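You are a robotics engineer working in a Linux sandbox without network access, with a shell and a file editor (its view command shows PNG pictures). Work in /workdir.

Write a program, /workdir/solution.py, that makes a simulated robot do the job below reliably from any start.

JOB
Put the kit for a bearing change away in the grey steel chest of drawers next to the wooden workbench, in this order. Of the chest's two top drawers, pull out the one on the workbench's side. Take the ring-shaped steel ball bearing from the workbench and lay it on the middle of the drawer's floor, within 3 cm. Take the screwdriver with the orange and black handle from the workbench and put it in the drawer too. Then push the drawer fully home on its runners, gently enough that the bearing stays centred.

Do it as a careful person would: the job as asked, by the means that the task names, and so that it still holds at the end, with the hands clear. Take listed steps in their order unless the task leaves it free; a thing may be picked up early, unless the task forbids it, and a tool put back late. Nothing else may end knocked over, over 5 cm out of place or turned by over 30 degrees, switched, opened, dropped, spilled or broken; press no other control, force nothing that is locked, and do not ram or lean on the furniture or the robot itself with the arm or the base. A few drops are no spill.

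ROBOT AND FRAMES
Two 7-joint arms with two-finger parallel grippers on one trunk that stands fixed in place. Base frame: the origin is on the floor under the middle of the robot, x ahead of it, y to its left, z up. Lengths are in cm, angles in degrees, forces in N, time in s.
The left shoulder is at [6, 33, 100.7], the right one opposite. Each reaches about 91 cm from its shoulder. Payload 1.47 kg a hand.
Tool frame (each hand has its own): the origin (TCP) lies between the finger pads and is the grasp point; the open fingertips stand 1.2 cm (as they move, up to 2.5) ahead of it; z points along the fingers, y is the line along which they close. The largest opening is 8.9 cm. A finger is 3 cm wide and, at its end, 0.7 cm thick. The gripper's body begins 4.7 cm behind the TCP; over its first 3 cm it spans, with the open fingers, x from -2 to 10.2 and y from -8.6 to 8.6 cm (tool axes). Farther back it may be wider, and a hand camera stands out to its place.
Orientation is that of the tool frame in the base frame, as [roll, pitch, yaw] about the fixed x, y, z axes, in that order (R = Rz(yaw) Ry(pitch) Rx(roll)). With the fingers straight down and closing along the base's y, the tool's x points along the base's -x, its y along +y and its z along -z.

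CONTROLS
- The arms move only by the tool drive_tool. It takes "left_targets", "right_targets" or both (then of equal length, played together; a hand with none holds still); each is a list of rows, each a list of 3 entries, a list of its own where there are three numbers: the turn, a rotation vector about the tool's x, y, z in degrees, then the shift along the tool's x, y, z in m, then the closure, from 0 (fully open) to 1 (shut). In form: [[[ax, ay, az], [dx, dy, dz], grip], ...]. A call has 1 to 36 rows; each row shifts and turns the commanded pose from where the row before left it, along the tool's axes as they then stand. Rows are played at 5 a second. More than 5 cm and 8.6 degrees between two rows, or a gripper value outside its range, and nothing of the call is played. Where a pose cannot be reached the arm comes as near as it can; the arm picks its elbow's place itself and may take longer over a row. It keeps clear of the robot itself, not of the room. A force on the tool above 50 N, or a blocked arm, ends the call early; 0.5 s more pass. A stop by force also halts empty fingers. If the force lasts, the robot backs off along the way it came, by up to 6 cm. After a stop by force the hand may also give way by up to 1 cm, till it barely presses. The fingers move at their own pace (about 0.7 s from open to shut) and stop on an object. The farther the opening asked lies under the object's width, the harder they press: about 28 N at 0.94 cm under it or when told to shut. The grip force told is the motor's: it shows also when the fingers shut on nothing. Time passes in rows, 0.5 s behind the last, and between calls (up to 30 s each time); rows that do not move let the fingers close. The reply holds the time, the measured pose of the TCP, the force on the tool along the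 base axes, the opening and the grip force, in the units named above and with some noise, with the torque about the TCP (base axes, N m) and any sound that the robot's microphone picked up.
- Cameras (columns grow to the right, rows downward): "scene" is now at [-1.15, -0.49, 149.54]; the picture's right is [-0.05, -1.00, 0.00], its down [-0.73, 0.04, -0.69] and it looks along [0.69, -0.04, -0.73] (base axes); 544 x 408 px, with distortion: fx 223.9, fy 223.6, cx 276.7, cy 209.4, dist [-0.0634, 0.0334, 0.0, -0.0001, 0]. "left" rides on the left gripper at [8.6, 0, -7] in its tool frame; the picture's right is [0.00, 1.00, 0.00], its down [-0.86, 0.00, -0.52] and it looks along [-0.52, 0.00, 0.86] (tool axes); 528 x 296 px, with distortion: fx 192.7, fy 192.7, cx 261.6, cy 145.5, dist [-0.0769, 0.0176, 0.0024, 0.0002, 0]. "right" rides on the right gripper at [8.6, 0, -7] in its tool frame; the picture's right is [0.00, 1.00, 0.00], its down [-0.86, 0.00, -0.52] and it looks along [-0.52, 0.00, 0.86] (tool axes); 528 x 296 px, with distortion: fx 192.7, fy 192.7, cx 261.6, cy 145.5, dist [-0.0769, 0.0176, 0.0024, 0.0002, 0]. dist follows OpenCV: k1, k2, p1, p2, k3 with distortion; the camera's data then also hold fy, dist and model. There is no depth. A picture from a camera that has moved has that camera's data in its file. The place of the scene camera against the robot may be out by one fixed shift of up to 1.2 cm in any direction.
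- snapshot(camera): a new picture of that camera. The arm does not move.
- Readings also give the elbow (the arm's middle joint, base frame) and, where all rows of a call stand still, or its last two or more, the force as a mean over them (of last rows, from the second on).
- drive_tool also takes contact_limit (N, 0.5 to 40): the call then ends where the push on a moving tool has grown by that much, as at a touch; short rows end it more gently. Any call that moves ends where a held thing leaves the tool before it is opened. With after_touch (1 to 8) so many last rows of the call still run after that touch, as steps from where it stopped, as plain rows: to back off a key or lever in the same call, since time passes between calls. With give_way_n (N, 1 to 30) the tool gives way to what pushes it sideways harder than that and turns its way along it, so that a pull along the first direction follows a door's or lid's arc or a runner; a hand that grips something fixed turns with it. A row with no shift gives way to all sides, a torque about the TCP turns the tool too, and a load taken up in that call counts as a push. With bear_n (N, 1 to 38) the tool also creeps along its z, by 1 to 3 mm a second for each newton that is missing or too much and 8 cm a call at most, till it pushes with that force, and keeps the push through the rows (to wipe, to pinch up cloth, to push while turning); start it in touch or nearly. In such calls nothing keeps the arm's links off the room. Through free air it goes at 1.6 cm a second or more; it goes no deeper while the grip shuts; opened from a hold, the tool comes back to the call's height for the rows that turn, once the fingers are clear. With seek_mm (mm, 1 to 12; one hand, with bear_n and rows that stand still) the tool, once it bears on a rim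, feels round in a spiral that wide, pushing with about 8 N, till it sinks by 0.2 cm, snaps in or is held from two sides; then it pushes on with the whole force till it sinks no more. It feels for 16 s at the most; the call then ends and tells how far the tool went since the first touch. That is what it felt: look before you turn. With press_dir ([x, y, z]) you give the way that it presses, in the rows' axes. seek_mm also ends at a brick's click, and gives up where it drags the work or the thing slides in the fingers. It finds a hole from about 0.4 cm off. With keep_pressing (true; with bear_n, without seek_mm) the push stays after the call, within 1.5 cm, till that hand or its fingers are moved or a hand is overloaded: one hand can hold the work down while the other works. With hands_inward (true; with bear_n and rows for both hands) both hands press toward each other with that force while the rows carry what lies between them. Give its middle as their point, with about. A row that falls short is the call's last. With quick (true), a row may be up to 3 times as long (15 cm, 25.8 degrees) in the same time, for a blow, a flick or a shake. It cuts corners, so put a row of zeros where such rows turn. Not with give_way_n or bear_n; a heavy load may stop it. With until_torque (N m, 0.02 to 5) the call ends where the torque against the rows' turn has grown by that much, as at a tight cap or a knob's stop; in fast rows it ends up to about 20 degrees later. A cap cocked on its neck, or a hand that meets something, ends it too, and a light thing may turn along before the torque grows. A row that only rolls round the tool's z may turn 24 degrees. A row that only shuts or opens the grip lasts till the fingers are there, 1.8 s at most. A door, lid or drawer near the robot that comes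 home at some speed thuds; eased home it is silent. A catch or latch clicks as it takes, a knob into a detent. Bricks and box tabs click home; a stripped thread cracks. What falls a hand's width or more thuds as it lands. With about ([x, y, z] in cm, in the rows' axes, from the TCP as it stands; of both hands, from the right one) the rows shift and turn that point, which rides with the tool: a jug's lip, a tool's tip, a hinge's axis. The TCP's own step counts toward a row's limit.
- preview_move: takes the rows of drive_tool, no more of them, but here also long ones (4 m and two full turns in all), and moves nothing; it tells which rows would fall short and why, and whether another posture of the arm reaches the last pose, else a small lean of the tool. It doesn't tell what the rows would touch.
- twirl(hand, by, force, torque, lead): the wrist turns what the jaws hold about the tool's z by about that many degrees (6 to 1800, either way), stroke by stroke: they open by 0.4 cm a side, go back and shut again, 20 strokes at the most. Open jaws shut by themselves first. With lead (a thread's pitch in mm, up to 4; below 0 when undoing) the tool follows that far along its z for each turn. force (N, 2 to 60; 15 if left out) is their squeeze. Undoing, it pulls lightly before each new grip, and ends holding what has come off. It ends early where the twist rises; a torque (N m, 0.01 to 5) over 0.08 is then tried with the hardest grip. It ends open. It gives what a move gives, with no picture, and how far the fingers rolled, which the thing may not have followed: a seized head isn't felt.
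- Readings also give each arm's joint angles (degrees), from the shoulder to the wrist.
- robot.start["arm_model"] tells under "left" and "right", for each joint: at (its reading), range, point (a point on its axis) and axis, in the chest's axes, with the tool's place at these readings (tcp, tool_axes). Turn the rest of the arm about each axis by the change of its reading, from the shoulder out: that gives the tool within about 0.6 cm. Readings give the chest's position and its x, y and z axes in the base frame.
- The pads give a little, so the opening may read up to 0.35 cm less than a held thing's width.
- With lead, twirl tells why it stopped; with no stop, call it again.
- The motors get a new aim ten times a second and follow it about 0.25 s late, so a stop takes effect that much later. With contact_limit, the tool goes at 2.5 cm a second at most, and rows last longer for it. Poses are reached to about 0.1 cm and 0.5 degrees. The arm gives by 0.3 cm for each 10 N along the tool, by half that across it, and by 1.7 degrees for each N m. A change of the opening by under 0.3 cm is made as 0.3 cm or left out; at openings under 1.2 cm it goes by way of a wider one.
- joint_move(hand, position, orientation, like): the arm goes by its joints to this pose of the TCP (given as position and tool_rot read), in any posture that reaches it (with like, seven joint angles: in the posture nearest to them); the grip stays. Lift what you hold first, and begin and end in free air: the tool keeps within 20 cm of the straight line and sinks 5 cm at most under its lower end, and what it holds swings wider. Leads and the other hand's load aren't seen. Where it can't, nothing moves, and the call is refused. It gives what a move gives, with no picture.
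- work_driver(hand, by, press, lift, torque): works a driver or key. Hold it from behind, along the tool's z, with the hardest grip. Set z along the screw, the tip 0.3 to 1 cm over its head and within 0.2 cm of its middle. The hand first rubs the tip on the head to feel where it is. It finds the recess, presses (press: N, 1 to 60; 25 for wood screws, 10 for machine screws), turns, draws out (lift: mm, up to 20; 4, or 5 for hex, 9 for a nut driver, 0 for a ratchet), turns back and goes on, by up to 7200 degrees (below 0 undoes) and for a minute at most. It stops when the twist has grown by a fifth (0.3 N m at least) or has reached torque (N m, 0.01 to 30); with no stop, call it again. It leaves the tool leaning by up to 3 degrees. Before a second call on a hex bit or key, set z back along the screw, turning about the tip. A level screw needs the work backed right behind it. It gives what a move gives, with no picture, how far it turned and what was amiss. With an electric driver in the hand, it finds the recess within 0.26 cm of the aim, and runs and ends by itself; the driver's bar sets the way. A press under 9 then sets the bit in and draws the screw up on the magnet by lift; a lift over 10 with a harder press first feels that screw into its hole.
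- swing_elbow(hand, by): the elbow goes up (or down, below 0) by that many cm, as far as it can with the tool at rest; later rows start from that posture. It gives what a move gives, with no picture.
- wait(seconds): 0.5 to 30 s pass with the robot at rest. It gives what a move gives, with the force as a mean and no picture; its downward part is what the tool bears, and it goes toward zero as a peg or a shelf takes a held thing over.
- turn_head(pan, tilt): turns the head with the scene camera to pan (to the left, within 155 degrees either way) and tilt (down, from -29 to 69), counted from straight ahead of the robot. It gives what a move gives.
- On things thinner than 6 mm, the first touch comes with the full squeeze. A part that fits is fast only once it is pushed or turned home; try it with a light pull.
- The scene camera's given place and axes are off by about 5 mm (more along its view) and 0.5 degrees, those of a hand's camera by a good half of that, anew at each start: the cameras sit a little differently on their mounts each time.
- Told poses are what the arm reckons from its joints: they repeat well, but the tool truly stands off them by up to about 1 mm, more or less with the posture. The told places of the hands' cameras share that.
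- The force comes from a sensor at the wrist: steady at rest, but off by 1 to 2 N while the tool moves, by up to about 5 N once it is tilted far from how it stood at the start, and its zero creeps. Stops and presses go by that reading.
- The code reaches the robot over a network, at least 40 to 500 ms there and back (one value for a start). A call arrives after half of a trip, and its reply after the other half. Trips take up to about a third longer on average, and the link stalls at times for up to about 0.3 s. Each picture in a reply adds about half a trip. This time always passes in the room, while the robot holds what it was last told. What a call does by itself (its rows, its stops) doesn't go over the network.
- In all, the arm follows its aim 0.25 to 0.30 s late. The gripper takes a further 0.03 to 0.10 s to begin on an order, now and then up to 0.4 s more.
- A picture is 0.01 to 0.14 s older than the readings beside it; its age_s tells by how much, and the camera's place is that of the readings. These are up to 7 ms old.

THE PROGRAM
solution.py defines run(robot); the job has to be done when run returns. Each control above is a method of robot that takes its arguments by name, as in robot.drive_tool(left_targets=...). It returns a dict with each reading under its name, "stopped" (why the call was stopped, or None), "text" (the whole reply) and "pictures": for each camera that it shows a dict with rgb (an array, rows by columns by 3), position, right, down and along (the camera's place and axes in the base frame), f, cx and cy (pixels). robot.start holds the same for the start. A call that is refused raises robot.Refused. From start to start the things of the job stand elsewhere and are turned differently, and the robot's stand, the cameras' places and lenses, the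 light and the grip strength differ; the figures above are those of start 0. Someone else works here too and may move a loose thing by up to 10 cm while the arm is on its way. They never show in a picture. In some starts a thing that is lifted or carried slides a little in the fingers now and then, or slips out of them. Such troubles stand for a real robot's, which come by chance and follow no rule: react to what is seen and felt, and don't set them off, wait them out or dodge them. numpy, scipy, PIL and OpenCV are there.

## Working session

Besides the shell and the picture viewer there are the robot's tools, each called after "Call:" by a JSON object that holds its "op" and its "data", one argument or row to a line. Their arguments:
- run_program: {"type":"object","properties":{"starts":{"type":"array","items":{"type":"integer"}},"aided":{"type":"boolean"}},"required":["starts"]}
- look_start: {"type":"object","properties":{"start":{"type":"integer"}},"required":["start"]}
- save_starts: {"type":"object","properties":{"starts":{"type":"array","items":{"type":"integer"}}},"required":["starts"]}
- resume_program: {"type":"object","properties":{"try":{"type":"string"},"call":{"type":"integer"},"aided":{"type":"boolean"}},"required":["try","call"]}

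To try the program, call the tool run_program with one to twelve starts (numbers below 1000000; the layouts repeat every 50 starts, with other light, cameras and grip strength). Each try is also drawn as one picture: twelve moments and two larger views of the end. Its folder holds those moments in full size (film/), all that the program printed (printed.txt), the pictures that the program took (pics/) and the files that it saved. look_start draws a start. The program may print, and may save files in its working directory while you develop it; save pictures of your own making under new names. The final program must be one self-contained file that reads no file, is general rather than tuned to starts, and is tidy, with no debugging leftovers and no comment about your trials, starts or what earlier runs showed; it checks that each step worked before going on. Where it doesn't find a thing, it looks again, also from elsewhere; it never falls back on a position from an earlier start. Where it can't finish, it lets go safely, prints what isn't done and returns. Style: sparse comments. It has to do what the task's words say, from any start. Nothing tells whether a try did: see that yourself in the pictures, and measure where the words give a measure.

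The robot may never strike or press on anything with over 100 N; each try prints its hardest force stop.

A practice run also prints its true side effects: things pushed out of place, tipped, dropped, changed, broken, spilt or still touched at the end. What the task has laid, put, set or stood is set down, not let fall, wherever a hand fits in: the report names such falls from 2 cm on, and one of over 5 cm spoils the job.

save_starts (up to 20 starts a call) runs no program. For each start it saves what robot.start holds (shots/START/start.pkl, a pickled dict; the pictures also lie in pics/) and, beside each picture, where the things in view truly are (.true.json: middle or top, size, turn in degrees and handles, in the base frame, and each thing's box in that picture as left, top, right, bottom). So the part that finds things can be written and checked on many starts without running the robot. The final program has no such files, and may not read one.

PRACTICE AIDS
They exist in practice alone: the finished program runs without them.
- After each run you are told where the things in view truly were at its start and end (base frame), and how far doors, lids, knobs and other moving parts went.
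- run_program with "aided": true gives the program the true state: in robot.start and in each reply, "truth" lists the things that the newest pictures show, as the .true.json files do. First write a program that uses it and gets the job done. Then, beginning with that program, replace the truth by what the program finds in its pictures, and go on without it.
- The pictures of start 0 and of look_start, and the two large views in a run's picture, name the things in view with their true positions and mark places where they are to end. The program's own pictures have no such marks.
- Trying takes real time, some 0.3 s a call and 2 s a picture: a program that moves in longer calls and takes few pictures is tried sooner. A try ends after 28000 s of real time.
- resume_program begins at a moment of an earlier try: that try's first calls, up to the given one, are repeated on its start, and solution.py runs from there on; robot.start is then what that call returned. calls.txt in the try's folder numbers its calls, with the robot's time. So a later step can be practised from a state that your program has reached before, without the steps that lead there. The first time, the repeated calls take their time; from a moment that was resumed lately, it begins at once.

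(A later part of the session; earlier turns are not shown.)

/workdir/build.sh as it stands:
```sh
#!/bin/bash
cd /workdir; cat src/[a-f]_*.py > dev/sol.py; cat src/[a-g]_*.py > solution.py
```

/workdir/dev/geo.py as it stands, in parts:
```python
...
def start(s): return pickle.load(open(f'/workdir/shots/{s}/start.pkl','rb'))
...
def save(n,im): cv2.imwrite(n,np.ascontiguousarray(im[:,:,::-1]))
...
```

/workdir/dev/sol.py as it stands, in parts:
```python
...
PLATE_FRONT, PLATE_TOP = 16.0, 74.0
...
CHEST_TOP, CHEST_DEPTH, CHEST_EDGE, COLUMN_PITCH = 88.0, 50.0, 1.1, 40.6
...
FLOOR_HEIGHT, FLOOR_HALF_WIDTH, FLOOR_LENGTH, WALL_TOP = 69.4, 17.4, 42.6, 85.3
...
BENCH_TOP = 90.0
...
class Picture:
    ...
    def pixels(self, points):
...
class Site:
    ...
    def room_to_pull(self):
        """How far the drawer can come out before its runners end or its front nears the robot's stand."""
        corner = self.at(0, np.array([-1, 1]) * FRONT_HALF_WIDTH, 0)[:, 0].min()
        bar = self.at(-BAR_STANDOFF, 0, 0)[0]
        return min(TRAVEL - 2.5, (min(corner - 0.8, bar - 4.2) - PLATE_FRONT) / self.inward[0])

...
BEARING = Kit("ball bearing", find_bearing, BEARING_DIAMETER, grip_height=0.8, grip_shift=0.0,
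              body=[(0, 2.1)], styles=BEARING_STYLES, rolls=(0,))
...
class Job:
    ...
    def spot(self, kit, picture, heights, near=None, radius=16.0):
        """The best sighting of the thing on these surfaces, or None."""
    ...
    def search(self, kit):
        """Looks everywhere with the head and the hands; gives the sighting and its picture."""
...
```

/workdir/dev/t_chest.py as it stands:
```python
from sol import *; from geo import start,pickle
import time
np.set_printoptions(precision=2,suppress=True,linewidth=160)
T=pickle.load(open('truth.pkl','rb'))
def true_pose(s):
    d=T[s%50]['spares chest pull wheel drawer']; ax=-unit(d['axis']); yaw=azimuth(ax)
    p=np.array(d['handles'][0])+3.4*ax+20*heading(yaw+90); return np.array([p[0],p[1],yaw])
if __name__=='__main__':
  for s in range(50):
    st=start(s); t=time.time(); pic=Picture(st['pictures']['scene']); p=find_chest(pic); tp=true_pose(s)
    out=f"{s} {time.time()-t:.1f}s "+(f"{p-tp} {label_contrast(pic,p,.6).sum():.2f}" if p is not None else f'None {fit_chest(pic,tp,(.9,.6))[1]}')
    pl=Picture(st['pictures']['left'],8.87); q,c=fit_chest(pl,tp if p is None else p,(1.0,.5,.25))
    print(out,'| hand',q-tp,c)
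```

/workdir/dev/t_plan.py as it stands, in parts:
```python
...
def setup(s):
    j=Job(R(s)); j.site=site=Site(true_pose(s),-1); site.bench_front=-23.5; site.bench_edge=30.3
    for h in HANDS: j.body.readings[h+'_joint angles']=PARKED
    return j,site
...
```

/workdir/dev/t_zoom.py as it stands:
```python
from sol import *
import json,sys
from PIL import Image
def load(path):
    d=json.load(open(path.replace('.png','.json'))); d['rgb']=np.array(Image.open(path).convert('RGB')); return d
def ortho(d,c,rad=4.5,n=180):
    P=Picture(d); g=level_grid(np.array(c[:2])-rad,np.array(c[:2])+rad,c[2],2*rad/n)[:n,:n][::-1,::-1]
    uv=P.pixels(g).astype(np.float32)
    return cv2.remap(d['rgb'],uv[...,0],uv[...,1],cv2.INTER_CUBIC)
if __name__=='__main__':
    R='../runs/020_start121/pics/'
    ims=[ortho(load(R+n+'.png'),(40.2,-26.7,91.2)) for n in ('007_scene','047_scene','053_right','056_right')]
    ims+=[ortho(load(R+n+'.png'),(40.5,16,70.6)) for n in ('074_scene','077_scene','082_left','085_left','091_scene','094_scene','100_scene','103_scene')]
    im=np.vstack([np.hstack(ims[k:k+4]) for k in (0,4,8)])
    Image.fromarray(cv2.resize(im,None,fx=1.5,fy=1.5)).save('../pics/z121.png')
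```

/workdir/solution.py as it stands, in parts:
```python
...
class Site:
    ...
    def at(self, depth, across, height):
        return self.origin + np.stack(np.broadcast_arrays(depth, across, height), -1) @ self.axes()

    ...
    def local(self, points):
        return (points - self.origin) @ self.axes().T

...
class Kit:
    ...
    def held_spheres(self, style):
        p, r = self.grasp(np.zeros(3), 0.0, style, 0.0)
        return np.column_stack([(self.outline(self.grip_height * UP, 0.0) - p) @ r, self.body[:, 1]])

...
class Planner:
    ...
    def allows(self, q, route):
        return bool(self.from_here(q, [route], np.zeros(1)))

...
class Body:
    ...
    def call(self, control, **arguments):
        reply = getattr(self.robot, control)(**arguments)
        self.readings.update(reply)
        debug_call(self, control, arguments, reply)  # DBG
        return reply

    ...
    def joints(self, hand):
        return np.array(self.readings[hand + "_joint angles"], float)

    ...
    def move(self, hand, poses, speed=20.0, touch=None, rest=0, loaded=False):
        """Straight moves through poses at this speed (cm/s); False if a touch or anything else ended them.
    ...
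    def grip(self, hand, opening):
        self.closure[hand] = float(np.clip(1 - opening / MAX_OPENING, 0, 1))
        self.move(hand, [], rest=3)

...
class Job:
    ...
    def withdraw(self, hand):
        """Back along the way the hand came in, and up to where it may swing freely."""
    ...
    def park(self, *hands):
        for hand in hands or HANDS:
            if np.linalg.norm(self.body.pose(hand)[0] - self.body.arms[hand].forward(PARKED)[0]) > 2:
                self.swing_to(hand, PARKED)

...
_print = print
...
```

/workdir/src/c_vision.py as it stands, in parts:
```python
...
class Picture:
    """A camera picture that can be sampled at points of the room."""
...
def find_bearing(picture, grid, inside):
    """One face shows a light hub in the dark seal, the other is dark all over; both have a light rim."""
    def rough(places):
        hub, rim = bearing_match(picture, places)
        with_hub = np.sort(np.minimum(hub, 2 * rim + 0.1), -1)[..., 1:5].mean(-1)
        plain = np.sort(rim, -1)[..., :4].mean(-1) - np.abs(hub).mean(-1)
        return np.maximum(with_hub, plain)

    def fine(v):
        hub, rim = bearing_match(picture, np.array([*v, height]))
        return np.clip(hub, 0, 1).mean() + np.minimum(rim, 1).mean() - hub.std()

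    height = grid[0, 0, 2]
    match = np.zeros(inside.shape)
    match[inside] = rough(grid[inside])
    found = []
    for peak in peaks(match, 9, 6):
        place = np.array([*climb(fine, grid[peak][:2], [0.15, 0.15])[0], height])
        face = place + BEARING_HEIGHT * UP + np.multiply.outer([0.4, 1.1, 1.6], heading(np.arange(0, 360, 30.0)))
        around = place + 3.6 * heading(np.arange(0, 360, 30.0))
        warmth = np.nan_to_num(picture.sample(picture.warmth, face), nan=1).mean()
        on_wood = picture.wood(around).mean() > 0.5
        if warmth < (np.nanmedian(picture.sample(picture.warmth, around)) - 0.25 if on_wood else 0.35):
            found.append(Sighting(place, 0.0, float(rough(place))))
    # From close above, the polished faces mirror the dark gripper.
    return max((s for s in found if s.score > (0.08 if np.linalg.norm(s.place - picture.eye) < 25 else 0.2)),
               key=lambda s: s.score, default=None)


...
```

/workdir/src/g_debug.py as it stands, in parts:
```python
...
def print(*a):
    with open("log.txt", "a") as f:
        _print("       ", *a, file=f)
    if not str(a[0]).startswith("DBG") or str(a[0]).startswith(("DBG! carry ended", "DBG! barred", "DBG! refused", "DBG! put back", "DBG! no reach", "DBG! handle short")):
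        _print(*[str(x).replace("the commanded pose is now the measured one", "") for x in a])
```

```bash
cd /workdir && python3 - <<'E'
p='src/c_vision.py'; s=open(p).read()
s=s.replace('''        with_hub = np.sort(np.minimum(hub, 2 * rim + 0.1), -1)[..., 1:5].mean(-1)
        plain = np.sort(rim, -1)[..., :4].mean(-1) - np.abs(hub).mean(-1)
        return np.maximum(with_hub, plain)
''','''        with_hub = np.sort(np.minimum(hub, 2 * rim + 0.1), -1)[..., 1:5].mean(-1)
        plain = np.sort(rim, -1)[..., :4].mean(-1) - np.abs(hub).mean(-1)
        close = np.linalg.norm(places - picture.eye, axis=-1) < 25  # the polished hub then mirrors the dark gripper
        return np.maximum(with_hub + 0.12 * close, plain + 0.03)
''')
s=s.replace('''    # From close above, the polished faces mirror the dark gripper.
    return max((s for s in found if s.score > (0.08 if np.linalg.norm(s.place - picture.eye) < 25 else 0.2)),
               key=lambda s: s.score, default=None)
''','''    return max((s for s in found if s.score > 0.2), key=lambda s: s.score, default=None)
''')
open(p,'w').write(s)
E
./build.sh; cd dev; export OMP_NUM_THREADS=1 OPENBLAS_NUM_THREADS=1; cat > t_all.py <<'E'
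from t_zoom import *
from t_plan import setup
import pickle,re
np.set_printoptions(precision=2,suppress=True)
V=pickle.load(open('views.pkl','rb')); sites={}; errs=[]
for o in V:
    s=int(re.search(r'start(\d+)',o['path'])[1])%50
    if s not in sites: sites[s]=setup(s)
    j,site=sites[s]; site.pulled=site.room_to_pull()
    P=Picture(load(o['path']),o['w'])
    if o['kind']:
        g=j.spot(BEARING,P,[o['place'][2]],o['place'])
        e=np.linalg.norm(g.place-o['place']) if g else 99; errs.append(e)
        if e>0.15: print('DIFF',o['path'],o['place'],g)
    elif 'start121' in o['path']:
        print(o['path'][8:],j.spot(BEARING,P,[BENCH_TOP,FLOOR_HEIGHT,CHEST_TOP,PLATE_TOP]))
print(len(errs),np.percentile(errs,[50,95,100]))
E
time python3 t_all.py
```

```text
DIFF ../runs/019_start113/pics/054_right.png [ 46.71 -15.96  90.  ] Sighting(place=array([ 46.57, -16.2 ,  90.  ]), yaw=0.0, score=0.8061519813537598)
020_start121/pics/012_left.png None
020_start121/pics/047_scene.png Sighting(place=array([ 39.86, -27.38,  90.  ]), yaw=0.0, score=0.5660563707351685)
020_start121/pics/074_scene.png Sighting(place=array([39.71, 16.04, 69.4 ]), yaw=0.0, score=0.3215996325016022)
020_start121/pics/077_scene.png Sighting(place=array([39.69, 16.12, 69.4 ]), yaw=0.0, score=0.3944041132926941)
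020_start121/pics/082_left.png Sighting(place=array([40.12, 15.57, 69.4 ]), yaw=0.0, score=0.587185263633728)
020_start121/pics/085_left.png Sighting(place=array([40.03, 15.48, 69.4 ]), yaw=0.0, score=0.514400839805603)
020_start121/pics/091_scene.png Sighting(place=array([39.9 , 15.93, 69.4 ]), yaw=0.0, score=0.25092813372612)
020_start121/pics/094_scene.png Sighting(place=array([39.92, 16.16, 69.4 ]), yaw=0.0, score=0.25504401326179504)
020_start121/pics/097_scene.png Sighting(place=array([39.71, 16.41, 69.4 ]), yaw=0.0, score=0.47268152236938477)
020_start121/pics/100_scene.png Sighting(place=array([40.01, 15.68, 69.4 ]), yaw=0.0, score=0.3244378864765167)
020_start121/pics/103_scene.png Sighting(place=array([39.56, 15.94, 69.4 ]), yaw=0.0, score=0.4124186336994171)
020_start121/pics/107_right.png None
020_start121/pics/112_right.png None
020_start121/pics/117_right.png None
020_start121/pics/130_right.png None
182 [0.   0.01 0.28]
real	0m32.138s
user	0m29.094s
sys	0m3.028s
```

```bash
cd /workdir && cat > dev/drop_hook.py <<'E'


# ---- development only: let the kit fall into the drawer and see whether it is recovered
RNG = np.random.default_rng(SEED)
_carry, _stow = Job.carry, Job.stow
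STATE = {"drop": False}


def carry(self, kit, hand, plan):
    if not STATE["drop"]:
        return _carry(self, kit, hand, plan)
    STATE["drop"] = False
    body, site = self.body, self.site
    body.move(hand, [plan.lift], speed=8)
    self.withdraw(hand)
    planner = self.planner(hand, kit.opening, kit.held_spheres(kit.styles[0]))
    p0, r0 = body.aim[hand]
    for _ in range(60):
        p = site.at(RNG.uniform(10, 22) - site.pulled, RNG.uniform(-4, 12), RNG.uniform(90, 99.5))
        r = r0 @ Rotation.from_rotvec(RNG.normal(0, 18, 3), degrees=True).as_matrix()
        if planner.allows(body.joints(hand), [(p0, r0), (p, r)]):
            body.move(hand, [(p, r)])
            break
    body.grip(hand, kit.opening)
    body.call("wait", seconds=2)
    body.move(hand, [(p0, r0)])
    body.grip(hand, 0)
    self.park()
    body.call("turn_head", pan=15, tilt=55)
    reply = body.call("snapshot", camera="scene")
    for t in reply.get("truth", []):
        if kit.name in t["name"]:
            c = np.array(t.get("centre") or t.get("middle"))
            _print("DROP from", (site.local(p) + [site.pulled, 0, 0]).round(0), "to", (site.local(c) + [site.pulled, 0, 0]).round(1),
                   {k: v for k, v in t.items() if k in ("yaw", "tilt")})
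            break
    else:
        _print("DROP from", (site.local(p) + [site.pulled, 0, 0]).round(0), "not in view")
    return False


def stow(self, kit):
    _stow(self, kit)
    if kit.name == WHICH and not STATE.get("done"):
        STATE["done"] = True
        for _ in range(DROPS):
            STATE["drop"] = True
            self.sighted[kit] = self.stowed[kit], self.overview
            _stow(self, kit)


Job.carry, Job.stow = carry, stow
E
cat > build_drop.sh <<'E'
#!/bin/bash
cd /workdir; ./build.sh; printf '\nSEED, WHICH, DROPS = None, "%s", %s\n' "$1" "$2" >> solution.py; cat dev/drop_hook.py >> solution.py
E
chmod +x build_drop.sh; ./build_drop.sh "ball bearing" 8; grep -m2 -o "TRUTH.*" runs/018_start33/log.txt; python3 -c "
import json;print([t for t in json.load(open('shots/0/pics/000_scene.true.json')) if 'bearing' in str(t)] )" 2>&1 | cut -c1-600
```

```text
TRUTH [('ball bearing', [53.8, -12.9, 90.6], 100.0, 0), (' screwdriver', [63.1, -29.1, 91.5], -9.0, 0)]
TRUTH [('ball bearing', [53.8, -12.9, 90.6], 100.0, 0), (' screwdriver', [63.1, -29.1, 91.5], -9.0, 0)]
[]
```

Call:
{"op": "run_program", "data": {
  "starts": [21,4,9],
  "aided": true
}}

```text
start 21: the program ran to its end; ended at 247 s after 143 calls; force stops 0; side effects: ball bearing was dropped, not set down; ball bearing was let fall 16 cm into its place; picture: runs/021_start21/film.png
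truly, at the start (base frame, cm): spares chest pull wheel drawer middle [69.9, 25.0, 75.2], slid to 0.0 (shut 0.0, open 33.7); ball bearing middle [40.2, -26.7, 90.6], turned -30.0 degrees; cross screwdriver middle [56.1, -19.7, 91.5], turned 52.0 degrees
truly, at the end (base frame, cm): spares chest pull wheel drawer middle [38.6, 25.0, 75.2], slid to 31.31 (shut 0.0, open 33.7); ball bearing middle [28.4, 12.2, 70.0], turned 129.0 degrees; spares chest pull wheel drawer tray top [46.7, 25.0, 69.4], turned -90.0 degrees; cross screwdriver middle [56.1, -19.7, 91.5], turned 52.0 degrees; pull wheel middle [74.0, 36.0, 91.4], turned -90.0 degrees
truly, parts that move: spares chest pull wheel drawer slides from 0 (shut) to 337 (open) mm: 0 at the start, 0 to 313.2 on the way, 313.1 at the end; spares chest relay drawer slides from 0 (shut) to 337 (open) mm: 0 at the start, 0 to 0 on the way, 0 at the end; spares chest coding foil reel drawer slides from 0 (shut) to 337 (open) mm: 0 at the start, 0 to 0 on the way, 0 at the end
DROP from [14.  3. 95.] to [23.8 -0.4 70. ] {'yaw': -37.0, 'tilt': 0}
DROP from [12. 12. 91.] to [ 4.7 12.7 70. ] {'yaw': 129.0, 'tilt': 0}
Stopped: the ball bearing lies out of reach. Not done: lay the bearing on the middle of its floor; put the screwdriver in; see that both lie in place; push the drawer home.

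start 4: the program ran to its end; ended at 375 s after 231 calls; force stops 0; side effects: ball bearing was dropped, not set down; ball bearing was let fall 25 cm into its place; picture: runs/021_start4/film.png
truly, at the start (base frame, cm): spares chest pull wheel drawer middle [64.9, 25.0, 75.2], slid to 0.0 (shut 0.0, open 33.7); ball bearing middle [36.8, -12.2, 90.6], turned -33.0 degrees; cross screwdriver middle [70.6, -26.5, 91.5], turned 9.0 degrees
truly, at the end (base frame, cm): spares chest pull wheel drawer middle [38.6, 25.0, 75.2], slid to 26.31 (shut 0.0, open 33.7); ball bearing middle [41.4, 16.8, 71.5], turned -94.0 degrees; spares chest pull wheel drawer tray top [46.7, 25.0, 69.4], turned -90.0 degrees; cross screwdriver middle [70.6, -26.5, 91.5], turned 9.0 degrees; adjustable spanner middle [55.8, -50.0, 90.8], turned -5.0 degrees; hex key middle [50.0, -65.0, 90.2], turned -70.0 degrees; spanner middle [87.8, -40.0, 90.4], turned -90.0 degrees; seal jaw middle [70.0, -77.0, 92.0], turned -96.0 degrees; rubber mallet middle [50.0, -80.0, 92.9], turned 0.0 degrees; cartridge heater middle [77.9, -77.6, 90.6], turned -96.0 degrees
truly, parts that move: spares chest pull wheel drawer slides from 0 (shut) to 337 (open) mm: 0 at the start, 0 to 264.7 on the way, 263.1 at the end; spares chest relay drawer slides from 0 (shut) to 337 (open) mm: 0 at the start, 0 to 0 on the way, 0 at the end; spares chest coding foil reel drawer slides from 0 (shut) to 337 (open) mm: 0 at the start, 0 to 0 on the way, 0 at the end; spares chest seal jaw drawer slides from 0 (shut) to 337 (open) mm: 0 at the start, 0 to 0 on the way, 0 at the end
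DROP from [13.  2. 95.] to [16.1  1.7 70. ] {'yaw': -10.0, 'tilt': 0}
DROP from [22.  6. 94.] to [21.   4.8 70. ] {'yaw': -44.0, 'tilt': 0}
DROP from [20.  8. 98.] to [17.5  7.6 71.5] {'yaw': -94.0, 'tilt': 90}
Stopped: the ball bearing was not found. Not done: lay the bearing on the middle of its floor; put the screwdriver in; see that both lie in place; push the drawer home.

start 9: the program ran to its end; ended at 961 s after 627 calls; force stops 0; side effects: ball bearing was dropped, not set down; ball bearing was let fall 24 cm into its place; picture: runs/021_start9/film.png
truly, at the start (base frame, cm): spares chest pull wheel drawer middle [69.9, 25.0, 75.2], slid to 0.0 (shut 0.0, open 33.7); ball bearing middle [50.6, -18.1, 90.6], turned 107.0 degrees; cross screwdriver middle [70.8, -21.2, 91.5], turned 95.0 degrees; adjustable spanner middle [55.0, -40.4, 90.8], turned -5.0 degrees
truly, at the end (base frame, cm): spares chest pull wheel drawer middle [39.0, 25.0, 75.2], slid to 30.88 (shut 0.0, open 33.7); ball bearing middle [47.9, 25.2, 71.5], turned 133.0 degrees; spares chest pull wheel drawer tray top [47.1, 25.0, 69.4], turned -90.0 degrees; cross screwdriver middle [70.8, -21.2, 91.5], turned 95.0 degrees; adjustable spanner middle [55.0, -40.4, 90.8], turned -5.0 degrees; hex key middle [55.0, -65.0, 90.2], turned -70.0 degrees; spanner middle [87.0, -30.4, 90.4], turned -90.0 degrees; seal jaw middle [75.0, -77.0, 92.0], turned -96.0 degrees; rubber mallet middle [55.0, -80.0, 92.9], turned 0.0 degrees; cartridge heater middle [82.9, -77.6, 90.6], turned -96.0 degrees
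truly, parts that move: spares chest pull wheel drawer slides from 0 (shut) to 337 (open) mm: 0 at the start, 0 to 310.7 on the way, 308.8 at the end; spares chest relay drawer slides from 0 (shut) to 337 (open) mm: 0 at the start, 0 to 0 on the way, 0 at the end; spares chest coding foil reel drawer slides from 0 (shut) to 337 (open) mm: 0 at the start, 0 to 0 on the way, 0 at the end; spares chest seal jaw drawer slides from 0 (shut) to 337 (open) mm: 0 at the start, 0 to 0 on the way, 0 at the end; spares chest cartridge heater drawer slides from 0 (shut) to 337 (open) mm: 0 at the start, 0 to 0 on the way, 0 at the end
DBG! carry ended stopped in row 5 (right hand): the held thing left the tool;  [ 49.32 -16.81  99.45] 0.0
DROP from [12. -3. 94.] to [ 13.4 -14.7  70. ] {'yaw': 130.0, 'tilt': 0}
DBG! carry ended stopped in row 5 (left hand): the held thing left the tool;  [36.93 36.16 77.31] 0.0
DBG! carry ended stopped in row 9 (left hand): the held thing left the tool;  [46.27 24.18 75.76] 0.0
DROP from [19.  7. 98.] to [21.7  7.3 70. ] {'yaw': 87.0, 'tilt': 0}
DROP from [21.  1. 96.] to [21.3 -0.2 70. ] {'yaw': 117.0, 'tilt': 0}
DROP from [15.  6. 99.] to [14.6  6.  70. ] {'yaw': 146.0, 'tilt': 0}
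DROP from [19. -3. 99.] to [20.  -3.9 71.5] {'yaw': 135.0, 'tilt': 90}
Stopped: the ball bearing was not found. Not done: lay the bearing on the middle of its floor; put the screwdriver in; see that both lie in place; push the drawer home.
```

```bash
cd /workdir/dev && export OMP_NUM_THREADS=1 OPENBLAS_NUM_THREADS=1; cat > t_edge.py <<'E'
from t_zoom import *
import glob,re
def views(d):
    pics=[p for p in sorted(glob.glob(d+'/pics/*.png')) if '/000_' not in p]
    L=open(d+'/log.txt').read().split('\n'); k=-1; w={'l':8.87,'r':8.87}; out=[]
    for i,l in enumerate(L):
        m=re.match(r'\s*\d+ t.* (?:drive_tool|joint_move) ([lr]) at .* w ([\d.]+)',l)
        if m: w[m[1]]=float(m[2])
        if re.match(r'\s*\d+ t.* snapshot',l):
            k+=1; cam=re.search(r"'camera': '(\w+)'",l)[1]
            T=eval(l.split('TRUTH ')[1]) if 'TRUTH' in l else []
            b=next((t for t in T if 'bearing' in t[0]),None)
            out.append(dict(path=pics[k],w=w.get(cam[0]),b=b))
    return out
if __name__=='__main__':
    ims=[]
    for d in ('../runs/021_start4','../runs/021_start9'):
        for o in views(d):
            if o['b'] and o['b'][3]>45:
                print(o['path'],o['b']); D=load(o['path']); uv=Picture(D).pixels(np.array(o['b'][1]))
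                s=int(4.5*D['f']/np.linalg.norm(np.array(o['b'][1])-D['position']))+2
                M=np.array([[90/s,0,90-90/s*uv[0]],[0,90/s,90-90/s*uv[1]]])
                ims.append(cv2.warpAffine(D['rgb'],M,(180,180),flags=cv2.INTER_CUBIC))
    ims+=[0*ims[0]]*(-len(ims)%6)
    Image.fromarray(np.vstack([np.hstack(ims[k:k+6]) for k in range(0,len(ims),6)])).save('../pics/zedge.png')
E
python3 t_edge.py
```

```text
../runs/021_start4/pics/219_scene.png ('ball bearing', [41.4, 16.8, 71.5], -94.0, 90)
../runs/021_start4/pics/222_scene.png ('ball bearing', [41.4, 16.8, 71.5], -94.0, 90)
../runs/021_start4/pics/225_scene.png ('ball bearing', [41.4, 16.8, 71.5], -94.0, 90)
../runs/021_start4/pics/228_left.png ('ball bearing', [41.4, 16.8, 71.5], -94.0, 90)
../runs/021_start4/pics/231_left.png ('ball bearing', [41.4, 16.8, 71.5], -94.0, 90)
../runs/021_start4/pics/236_scene.png ('ball bearing', [41.4, 16.8, 71.5], -94.0, 90)
../runs/021_start4/pics/239_scene.png ('ball bearing', [41.4, 16.8, 71.5], -94.0, 90)
../runs/021_start4/pics/242_scene.png ('ball bearing', [41.4, 16.8, 71.5], -94.0, 90)
../runs/021_start4/pics/245_scene.png ('ball bearing', [41.4, 16.8, 71.5], -94.0, 90)
../runs/021_start4/pics/248_scene.png ('ball bearing', [41.4, 16.8, 71.5], -94.0, 90)
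../runs/021_start4/pics/251_right.png ('ball bearing', [41.4, 16.8, 71.5], -94.0, 90)
../runs/021_start4/pics/256_right.png ('ball bearing', [41.4, 16.8, 71.5], -94.0, 90)
../runs/021_start4/pics/262_right.png ('ball bearing', [41.4, 16.8, 71.5], -94.0, 90)
../runs/021_start4/pics/265_right.png ('ball bearing', [41.4, 16.8, 71.5], -94.0, 90)
../runs/021_start9/pics/369_scene.png ('ball bearing', [43.9, 29.3, 71.5], 135.0, 90)
../runs/021_start9/pics/372_scene.png ('ball bearing', [43.9, 29.3, 71.5], 135.0, 90)
../runs/021_start9/pics/375_scene.png ('ball bearing', [43.9, 29.3, 71.5], 135.0, 90)
../runs/021_start9/pics/378_left.png ('ball bearing', [43.9, 29.3, 71.5], 135.0, 90)
../runs/021_start9/pics/381_left.png ('ball bearing', [43.9, 29.3, 71.5], 135.0, 90)
../runs/021_start9/pics/386_scene.png ('ball bearing', [43.9, 29.3, 71.5], 135.0, 90)
../runs/021_start9/pics/389_scene.png ('ball bearing', [43.9, 29.3, 71.5], 135.0, 90)
../runs/021_start9/pics/392_scene.png ('ball bearing', [43.9, 29.3, 71.5], 135.0, 90)
../runs/021_start9/pics/399_left.png ('ball bearing', [43.9, 29.3, 71.5], 135.0, 90)
../runs/021_start9/pics/401_left.png ('ball bearing', [43.9, 29.3, 71.5], 135.0, 90)
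../runs/021_start9/pics/409_scene.png ('ball bearing', [43.9, 29.3, 71.5], 135.0, 90)
../runs/021_start9/pics/412_scene.png ('ball bearing', [43.9, 29.3, 71.5], 135.0, 90)
../runs/021_start9/pics/415_left.png ('ball bearing', [43.9, 29.3, 71.5], 135.0, 90)
../runs/021_start9/pics/418_left.png ('ball bearing', [43.9, 29.3, 71.5], 135.0, 90)
../runs/021_start9/pics/423_scene.png ('ball bearing', [43.9, 29.3, 71.5], 135.0, 90)
../runs/021_start9/pics/426_scene.png ('ball bearing', [43.9, 29.3, 71.5], 135.0, 90)
../runs/021_start9/pics/429_scene.png ('ball bearing', [43.9, 29.3, 71.5], 135.0, 90)
../runs/021_start9/pics/436_left.png ('ball bearing', [43.9, 29.3, 71.5], 135.0, 90)
../runs/021_start9/pics/438_left.png ('ball bearing', [43.9, 29.3, 71.5], 135.0, 90)
../runs/021_start9/pics/446_scene.png ('ball bearing', [43.9, 29.3, 71.5], 135.0, 90)
../runs/021_start9/pics/449_scene.png ('ball bearing', [43.9, 29.3, 71.5], 135.0, 90)
../runs/021_start9/pics/452_left.png ('ball bearing', [43.9, 29.3, 71.5], 135.0, 90)
../runs/021_start9/pics/455_left.png ('ball bearing', [43.9, 29.3, 71.5], 135.0, 90)
../runs/021_start9/pics/460_scene.png ('ball bearing', [43.9, 29.3, 71.5], 135.0, 90)
../runs/021_start9/pics/463_scene.png ('ball bearing', [43.9, 29.3, 71.5], 135.0, 90)
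../runs/021_start9/pics/466_scene.png ('ball bearing', [43.9, 29.3, 71.5], 135.0, 90)
../runs/021_start9/pics/474_left.png ('ball bearing', [43.9, 29.3, 71.5], 135.0, 90)
../runs/021_start9/pics/482_scene.png ('ball bearing', [43.9, 29.3, 71.5], 135.0, 90)
../runs/021_start9/pics/485_scene.png ('ball bearing', [43.9, 29.3, 71.5], 135.0, 90)
../runs/021_start9/pics/488_left.png ('ball bearing', [43.9, 29.3, 71.5], 135.0, 90)
../runs/021_start9/pics/491_left.png ('ball bearing', [43.9, 29.3, 71.5], 135.0, 90)
../runs/021_start9/pics/496_scene.png ('ball bearing', [43.9, 29.3, 71.5], 135.0, 90)
../runs/021_start9/pics/499_scene.png ('ball bearing', [43.9, 29.3, 71.5], 135.0, 90)
../runs/021_start9/pics/502_scene.png ('ball bearing', [43.9, 29.3, 71.5], 135.0, 90)
../runs/021_start9/pics/510_left.png ('ball bearing', [43.9, 29.3, 71.5], 135.0, 90)
../runs/021_start9/pics/518_scene.png ('ball bearing', [43.9, 29.3, 71.5], 135.0, 90)
../runs/021_start9/pics/521_scene.png ('ball bearing', [43.9, 29.3, 71.5], 135.0, 90)
../runs/021_start9/pics/524_left.png ('ball bearing', [43.9, 29.3, 71.5], 135.0, 90)
../runs/021_start9/pics/527_left.png ('ball bearing', [43.9, 29.3, 71.5], 135.0, 90)
../runs/021_start9/pics/532_scene.png ('ball bearing', [43.9, 29.3, 71.5], 135.0, 90)
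../runs/021_start9/pics/535_scene.png ('ball bearing', [43.9, 29.3, 71.5], 135.0, 90)
../runs/021_start9/pics/538_scene.png ('ball bearing', [43.9, 29.3, 71.5], 135.0, 90)
../runs/021_start9/pics/543_left.png ('ball bearing', [43.9, 29.3, 71.5], 135.0, 90)
../runs/021_start9/pics/549_scene.png ('ball bearing', [43.9, 29.3, 71.5], 135.0, 90)
../runs/021_start9/pics/552_scene.png ('ball bearing', [43.9, 29.3, 71.5], 135.0, 90)
../runs/021_start9/pics/555_left.png ('ball bearing', [43.9, 29.3, 71.5], 135.0, 90)
../runs/021_start9/pics/558_left.png ('ball bearing', [43.9, 29.3, 71.5], 135.0, 90)
../runs/021_start9/pics/563_scene.png ('ball bearing', [43.9, 29.3, 71.5], 135.0, 90)
../runs/021_start9/pics/566_scene.png ('ball bearing', [43.9, 29.3, 71.5], 135.0, 90)
../runs/021_start9/pics/569_scene.png ('ball bearing', [43.9, 29.3, 71.5], 135.0, 90)
../runs/021_start9/pics/574_left.png ('ball bearing', [43.9, 29.3, 71.5], 135.0, 90)
../runs/021_start9/pics/580_scene.png ('ball bearing', [43.9, 29.3, 71.5], 135.0, 90)
../runs/021_start9/pics/583_scene.png ('ball bearing', [43.9, 29.3, 71.5], 135.0, 90)
../runs/021_start9/pics/586_left.png ('ball bearing', [43.9, 29.3, 71.5], 135.0, 90)
../runs/021_start9/pics/589_left.png ('ball bearing', [43.9, 29.3, 71.5], 135.0, 90)
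../runs/021_start9/pics/594_scene.png ('ball bearing', [43.9, 29.3, 71.5], 135.0, 90)
../runs/021_start9/pics/597_scene.png ('ball bearing', [43.9, 29.3, 71.5], 135.0, 90)
../runs/021_start9/pics/600_scene.png ('ball bearing', [43.9, 29.3, 71.5], 135.0, 90)
../runs/021_start9/pics/606_right.png ('ball bearing', [43.9, 29.3, 71.5], 135.0, 90)
../runs/021_start9/pics/608_right.png ('ball bearing', [43.9, 29.3, 71.5], 135.0, 90)
../runs/021_start9/pics/619_right.png ('ball bearing', [47.9, 25.2, 71.5], 133.0, 90)
../runs/021_start9/pics/627_scene.png ('ball bearing', [47.9, 25.2, 71.5], 133.0, 90)
../runs/021_start9/pics/630_scene.png ('ball bearing', [47.9, 25.2, 71.5], 133.0, 90)
../runs/021_start9/pics/633_left.png ('ball bearing', [47.9, 25.2, 71.5], 133.0, 90)
../runs/021_start9/pics/636_left.png ('ball bearing', [47.9, 25.2, 71.5], 133.0, 90)
../runs/021_start9/pics/641_scene.png ('ball bearing', [47.9, 25.2, 71.5], 133.0, 90)
../runs/021_start9/pics/644_scene.png ('ball bearing', [47.9, 25.2, 71.5], 133.0, 90)
../runs/021_start9/pics/647_scene.png ('ball bearing', [47.9, 25.2, 71.5], 133.0, 90)
../runs/021_start9/pics/650_scene.png ('ball bearing', [47.9, 25.2, 71.5], 133.0, 90)
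../runs/021_start9/pics/653_scene.png ('ball bearing', [47.9, 25.2, 71.5], 133.0, 90)
../runs/021_start9/pics/657_right.png ('ball bearing', [47.9, 25.2, 71.5], 133.0, 90)
../runs/021_start9/pics/661_right.png ('ball bearing', [47.9, 25.2, 71.5], 133.0, 90)
../runs/021_start9/pics/665_right.png ('ball bearing', [47.9, 25.2, 71.5], 133.0, 90)
../runs/021_start9/pics/668_right.png ('ball bearing', [47.9, 25.2, 71.5], 133.0, 90)
```

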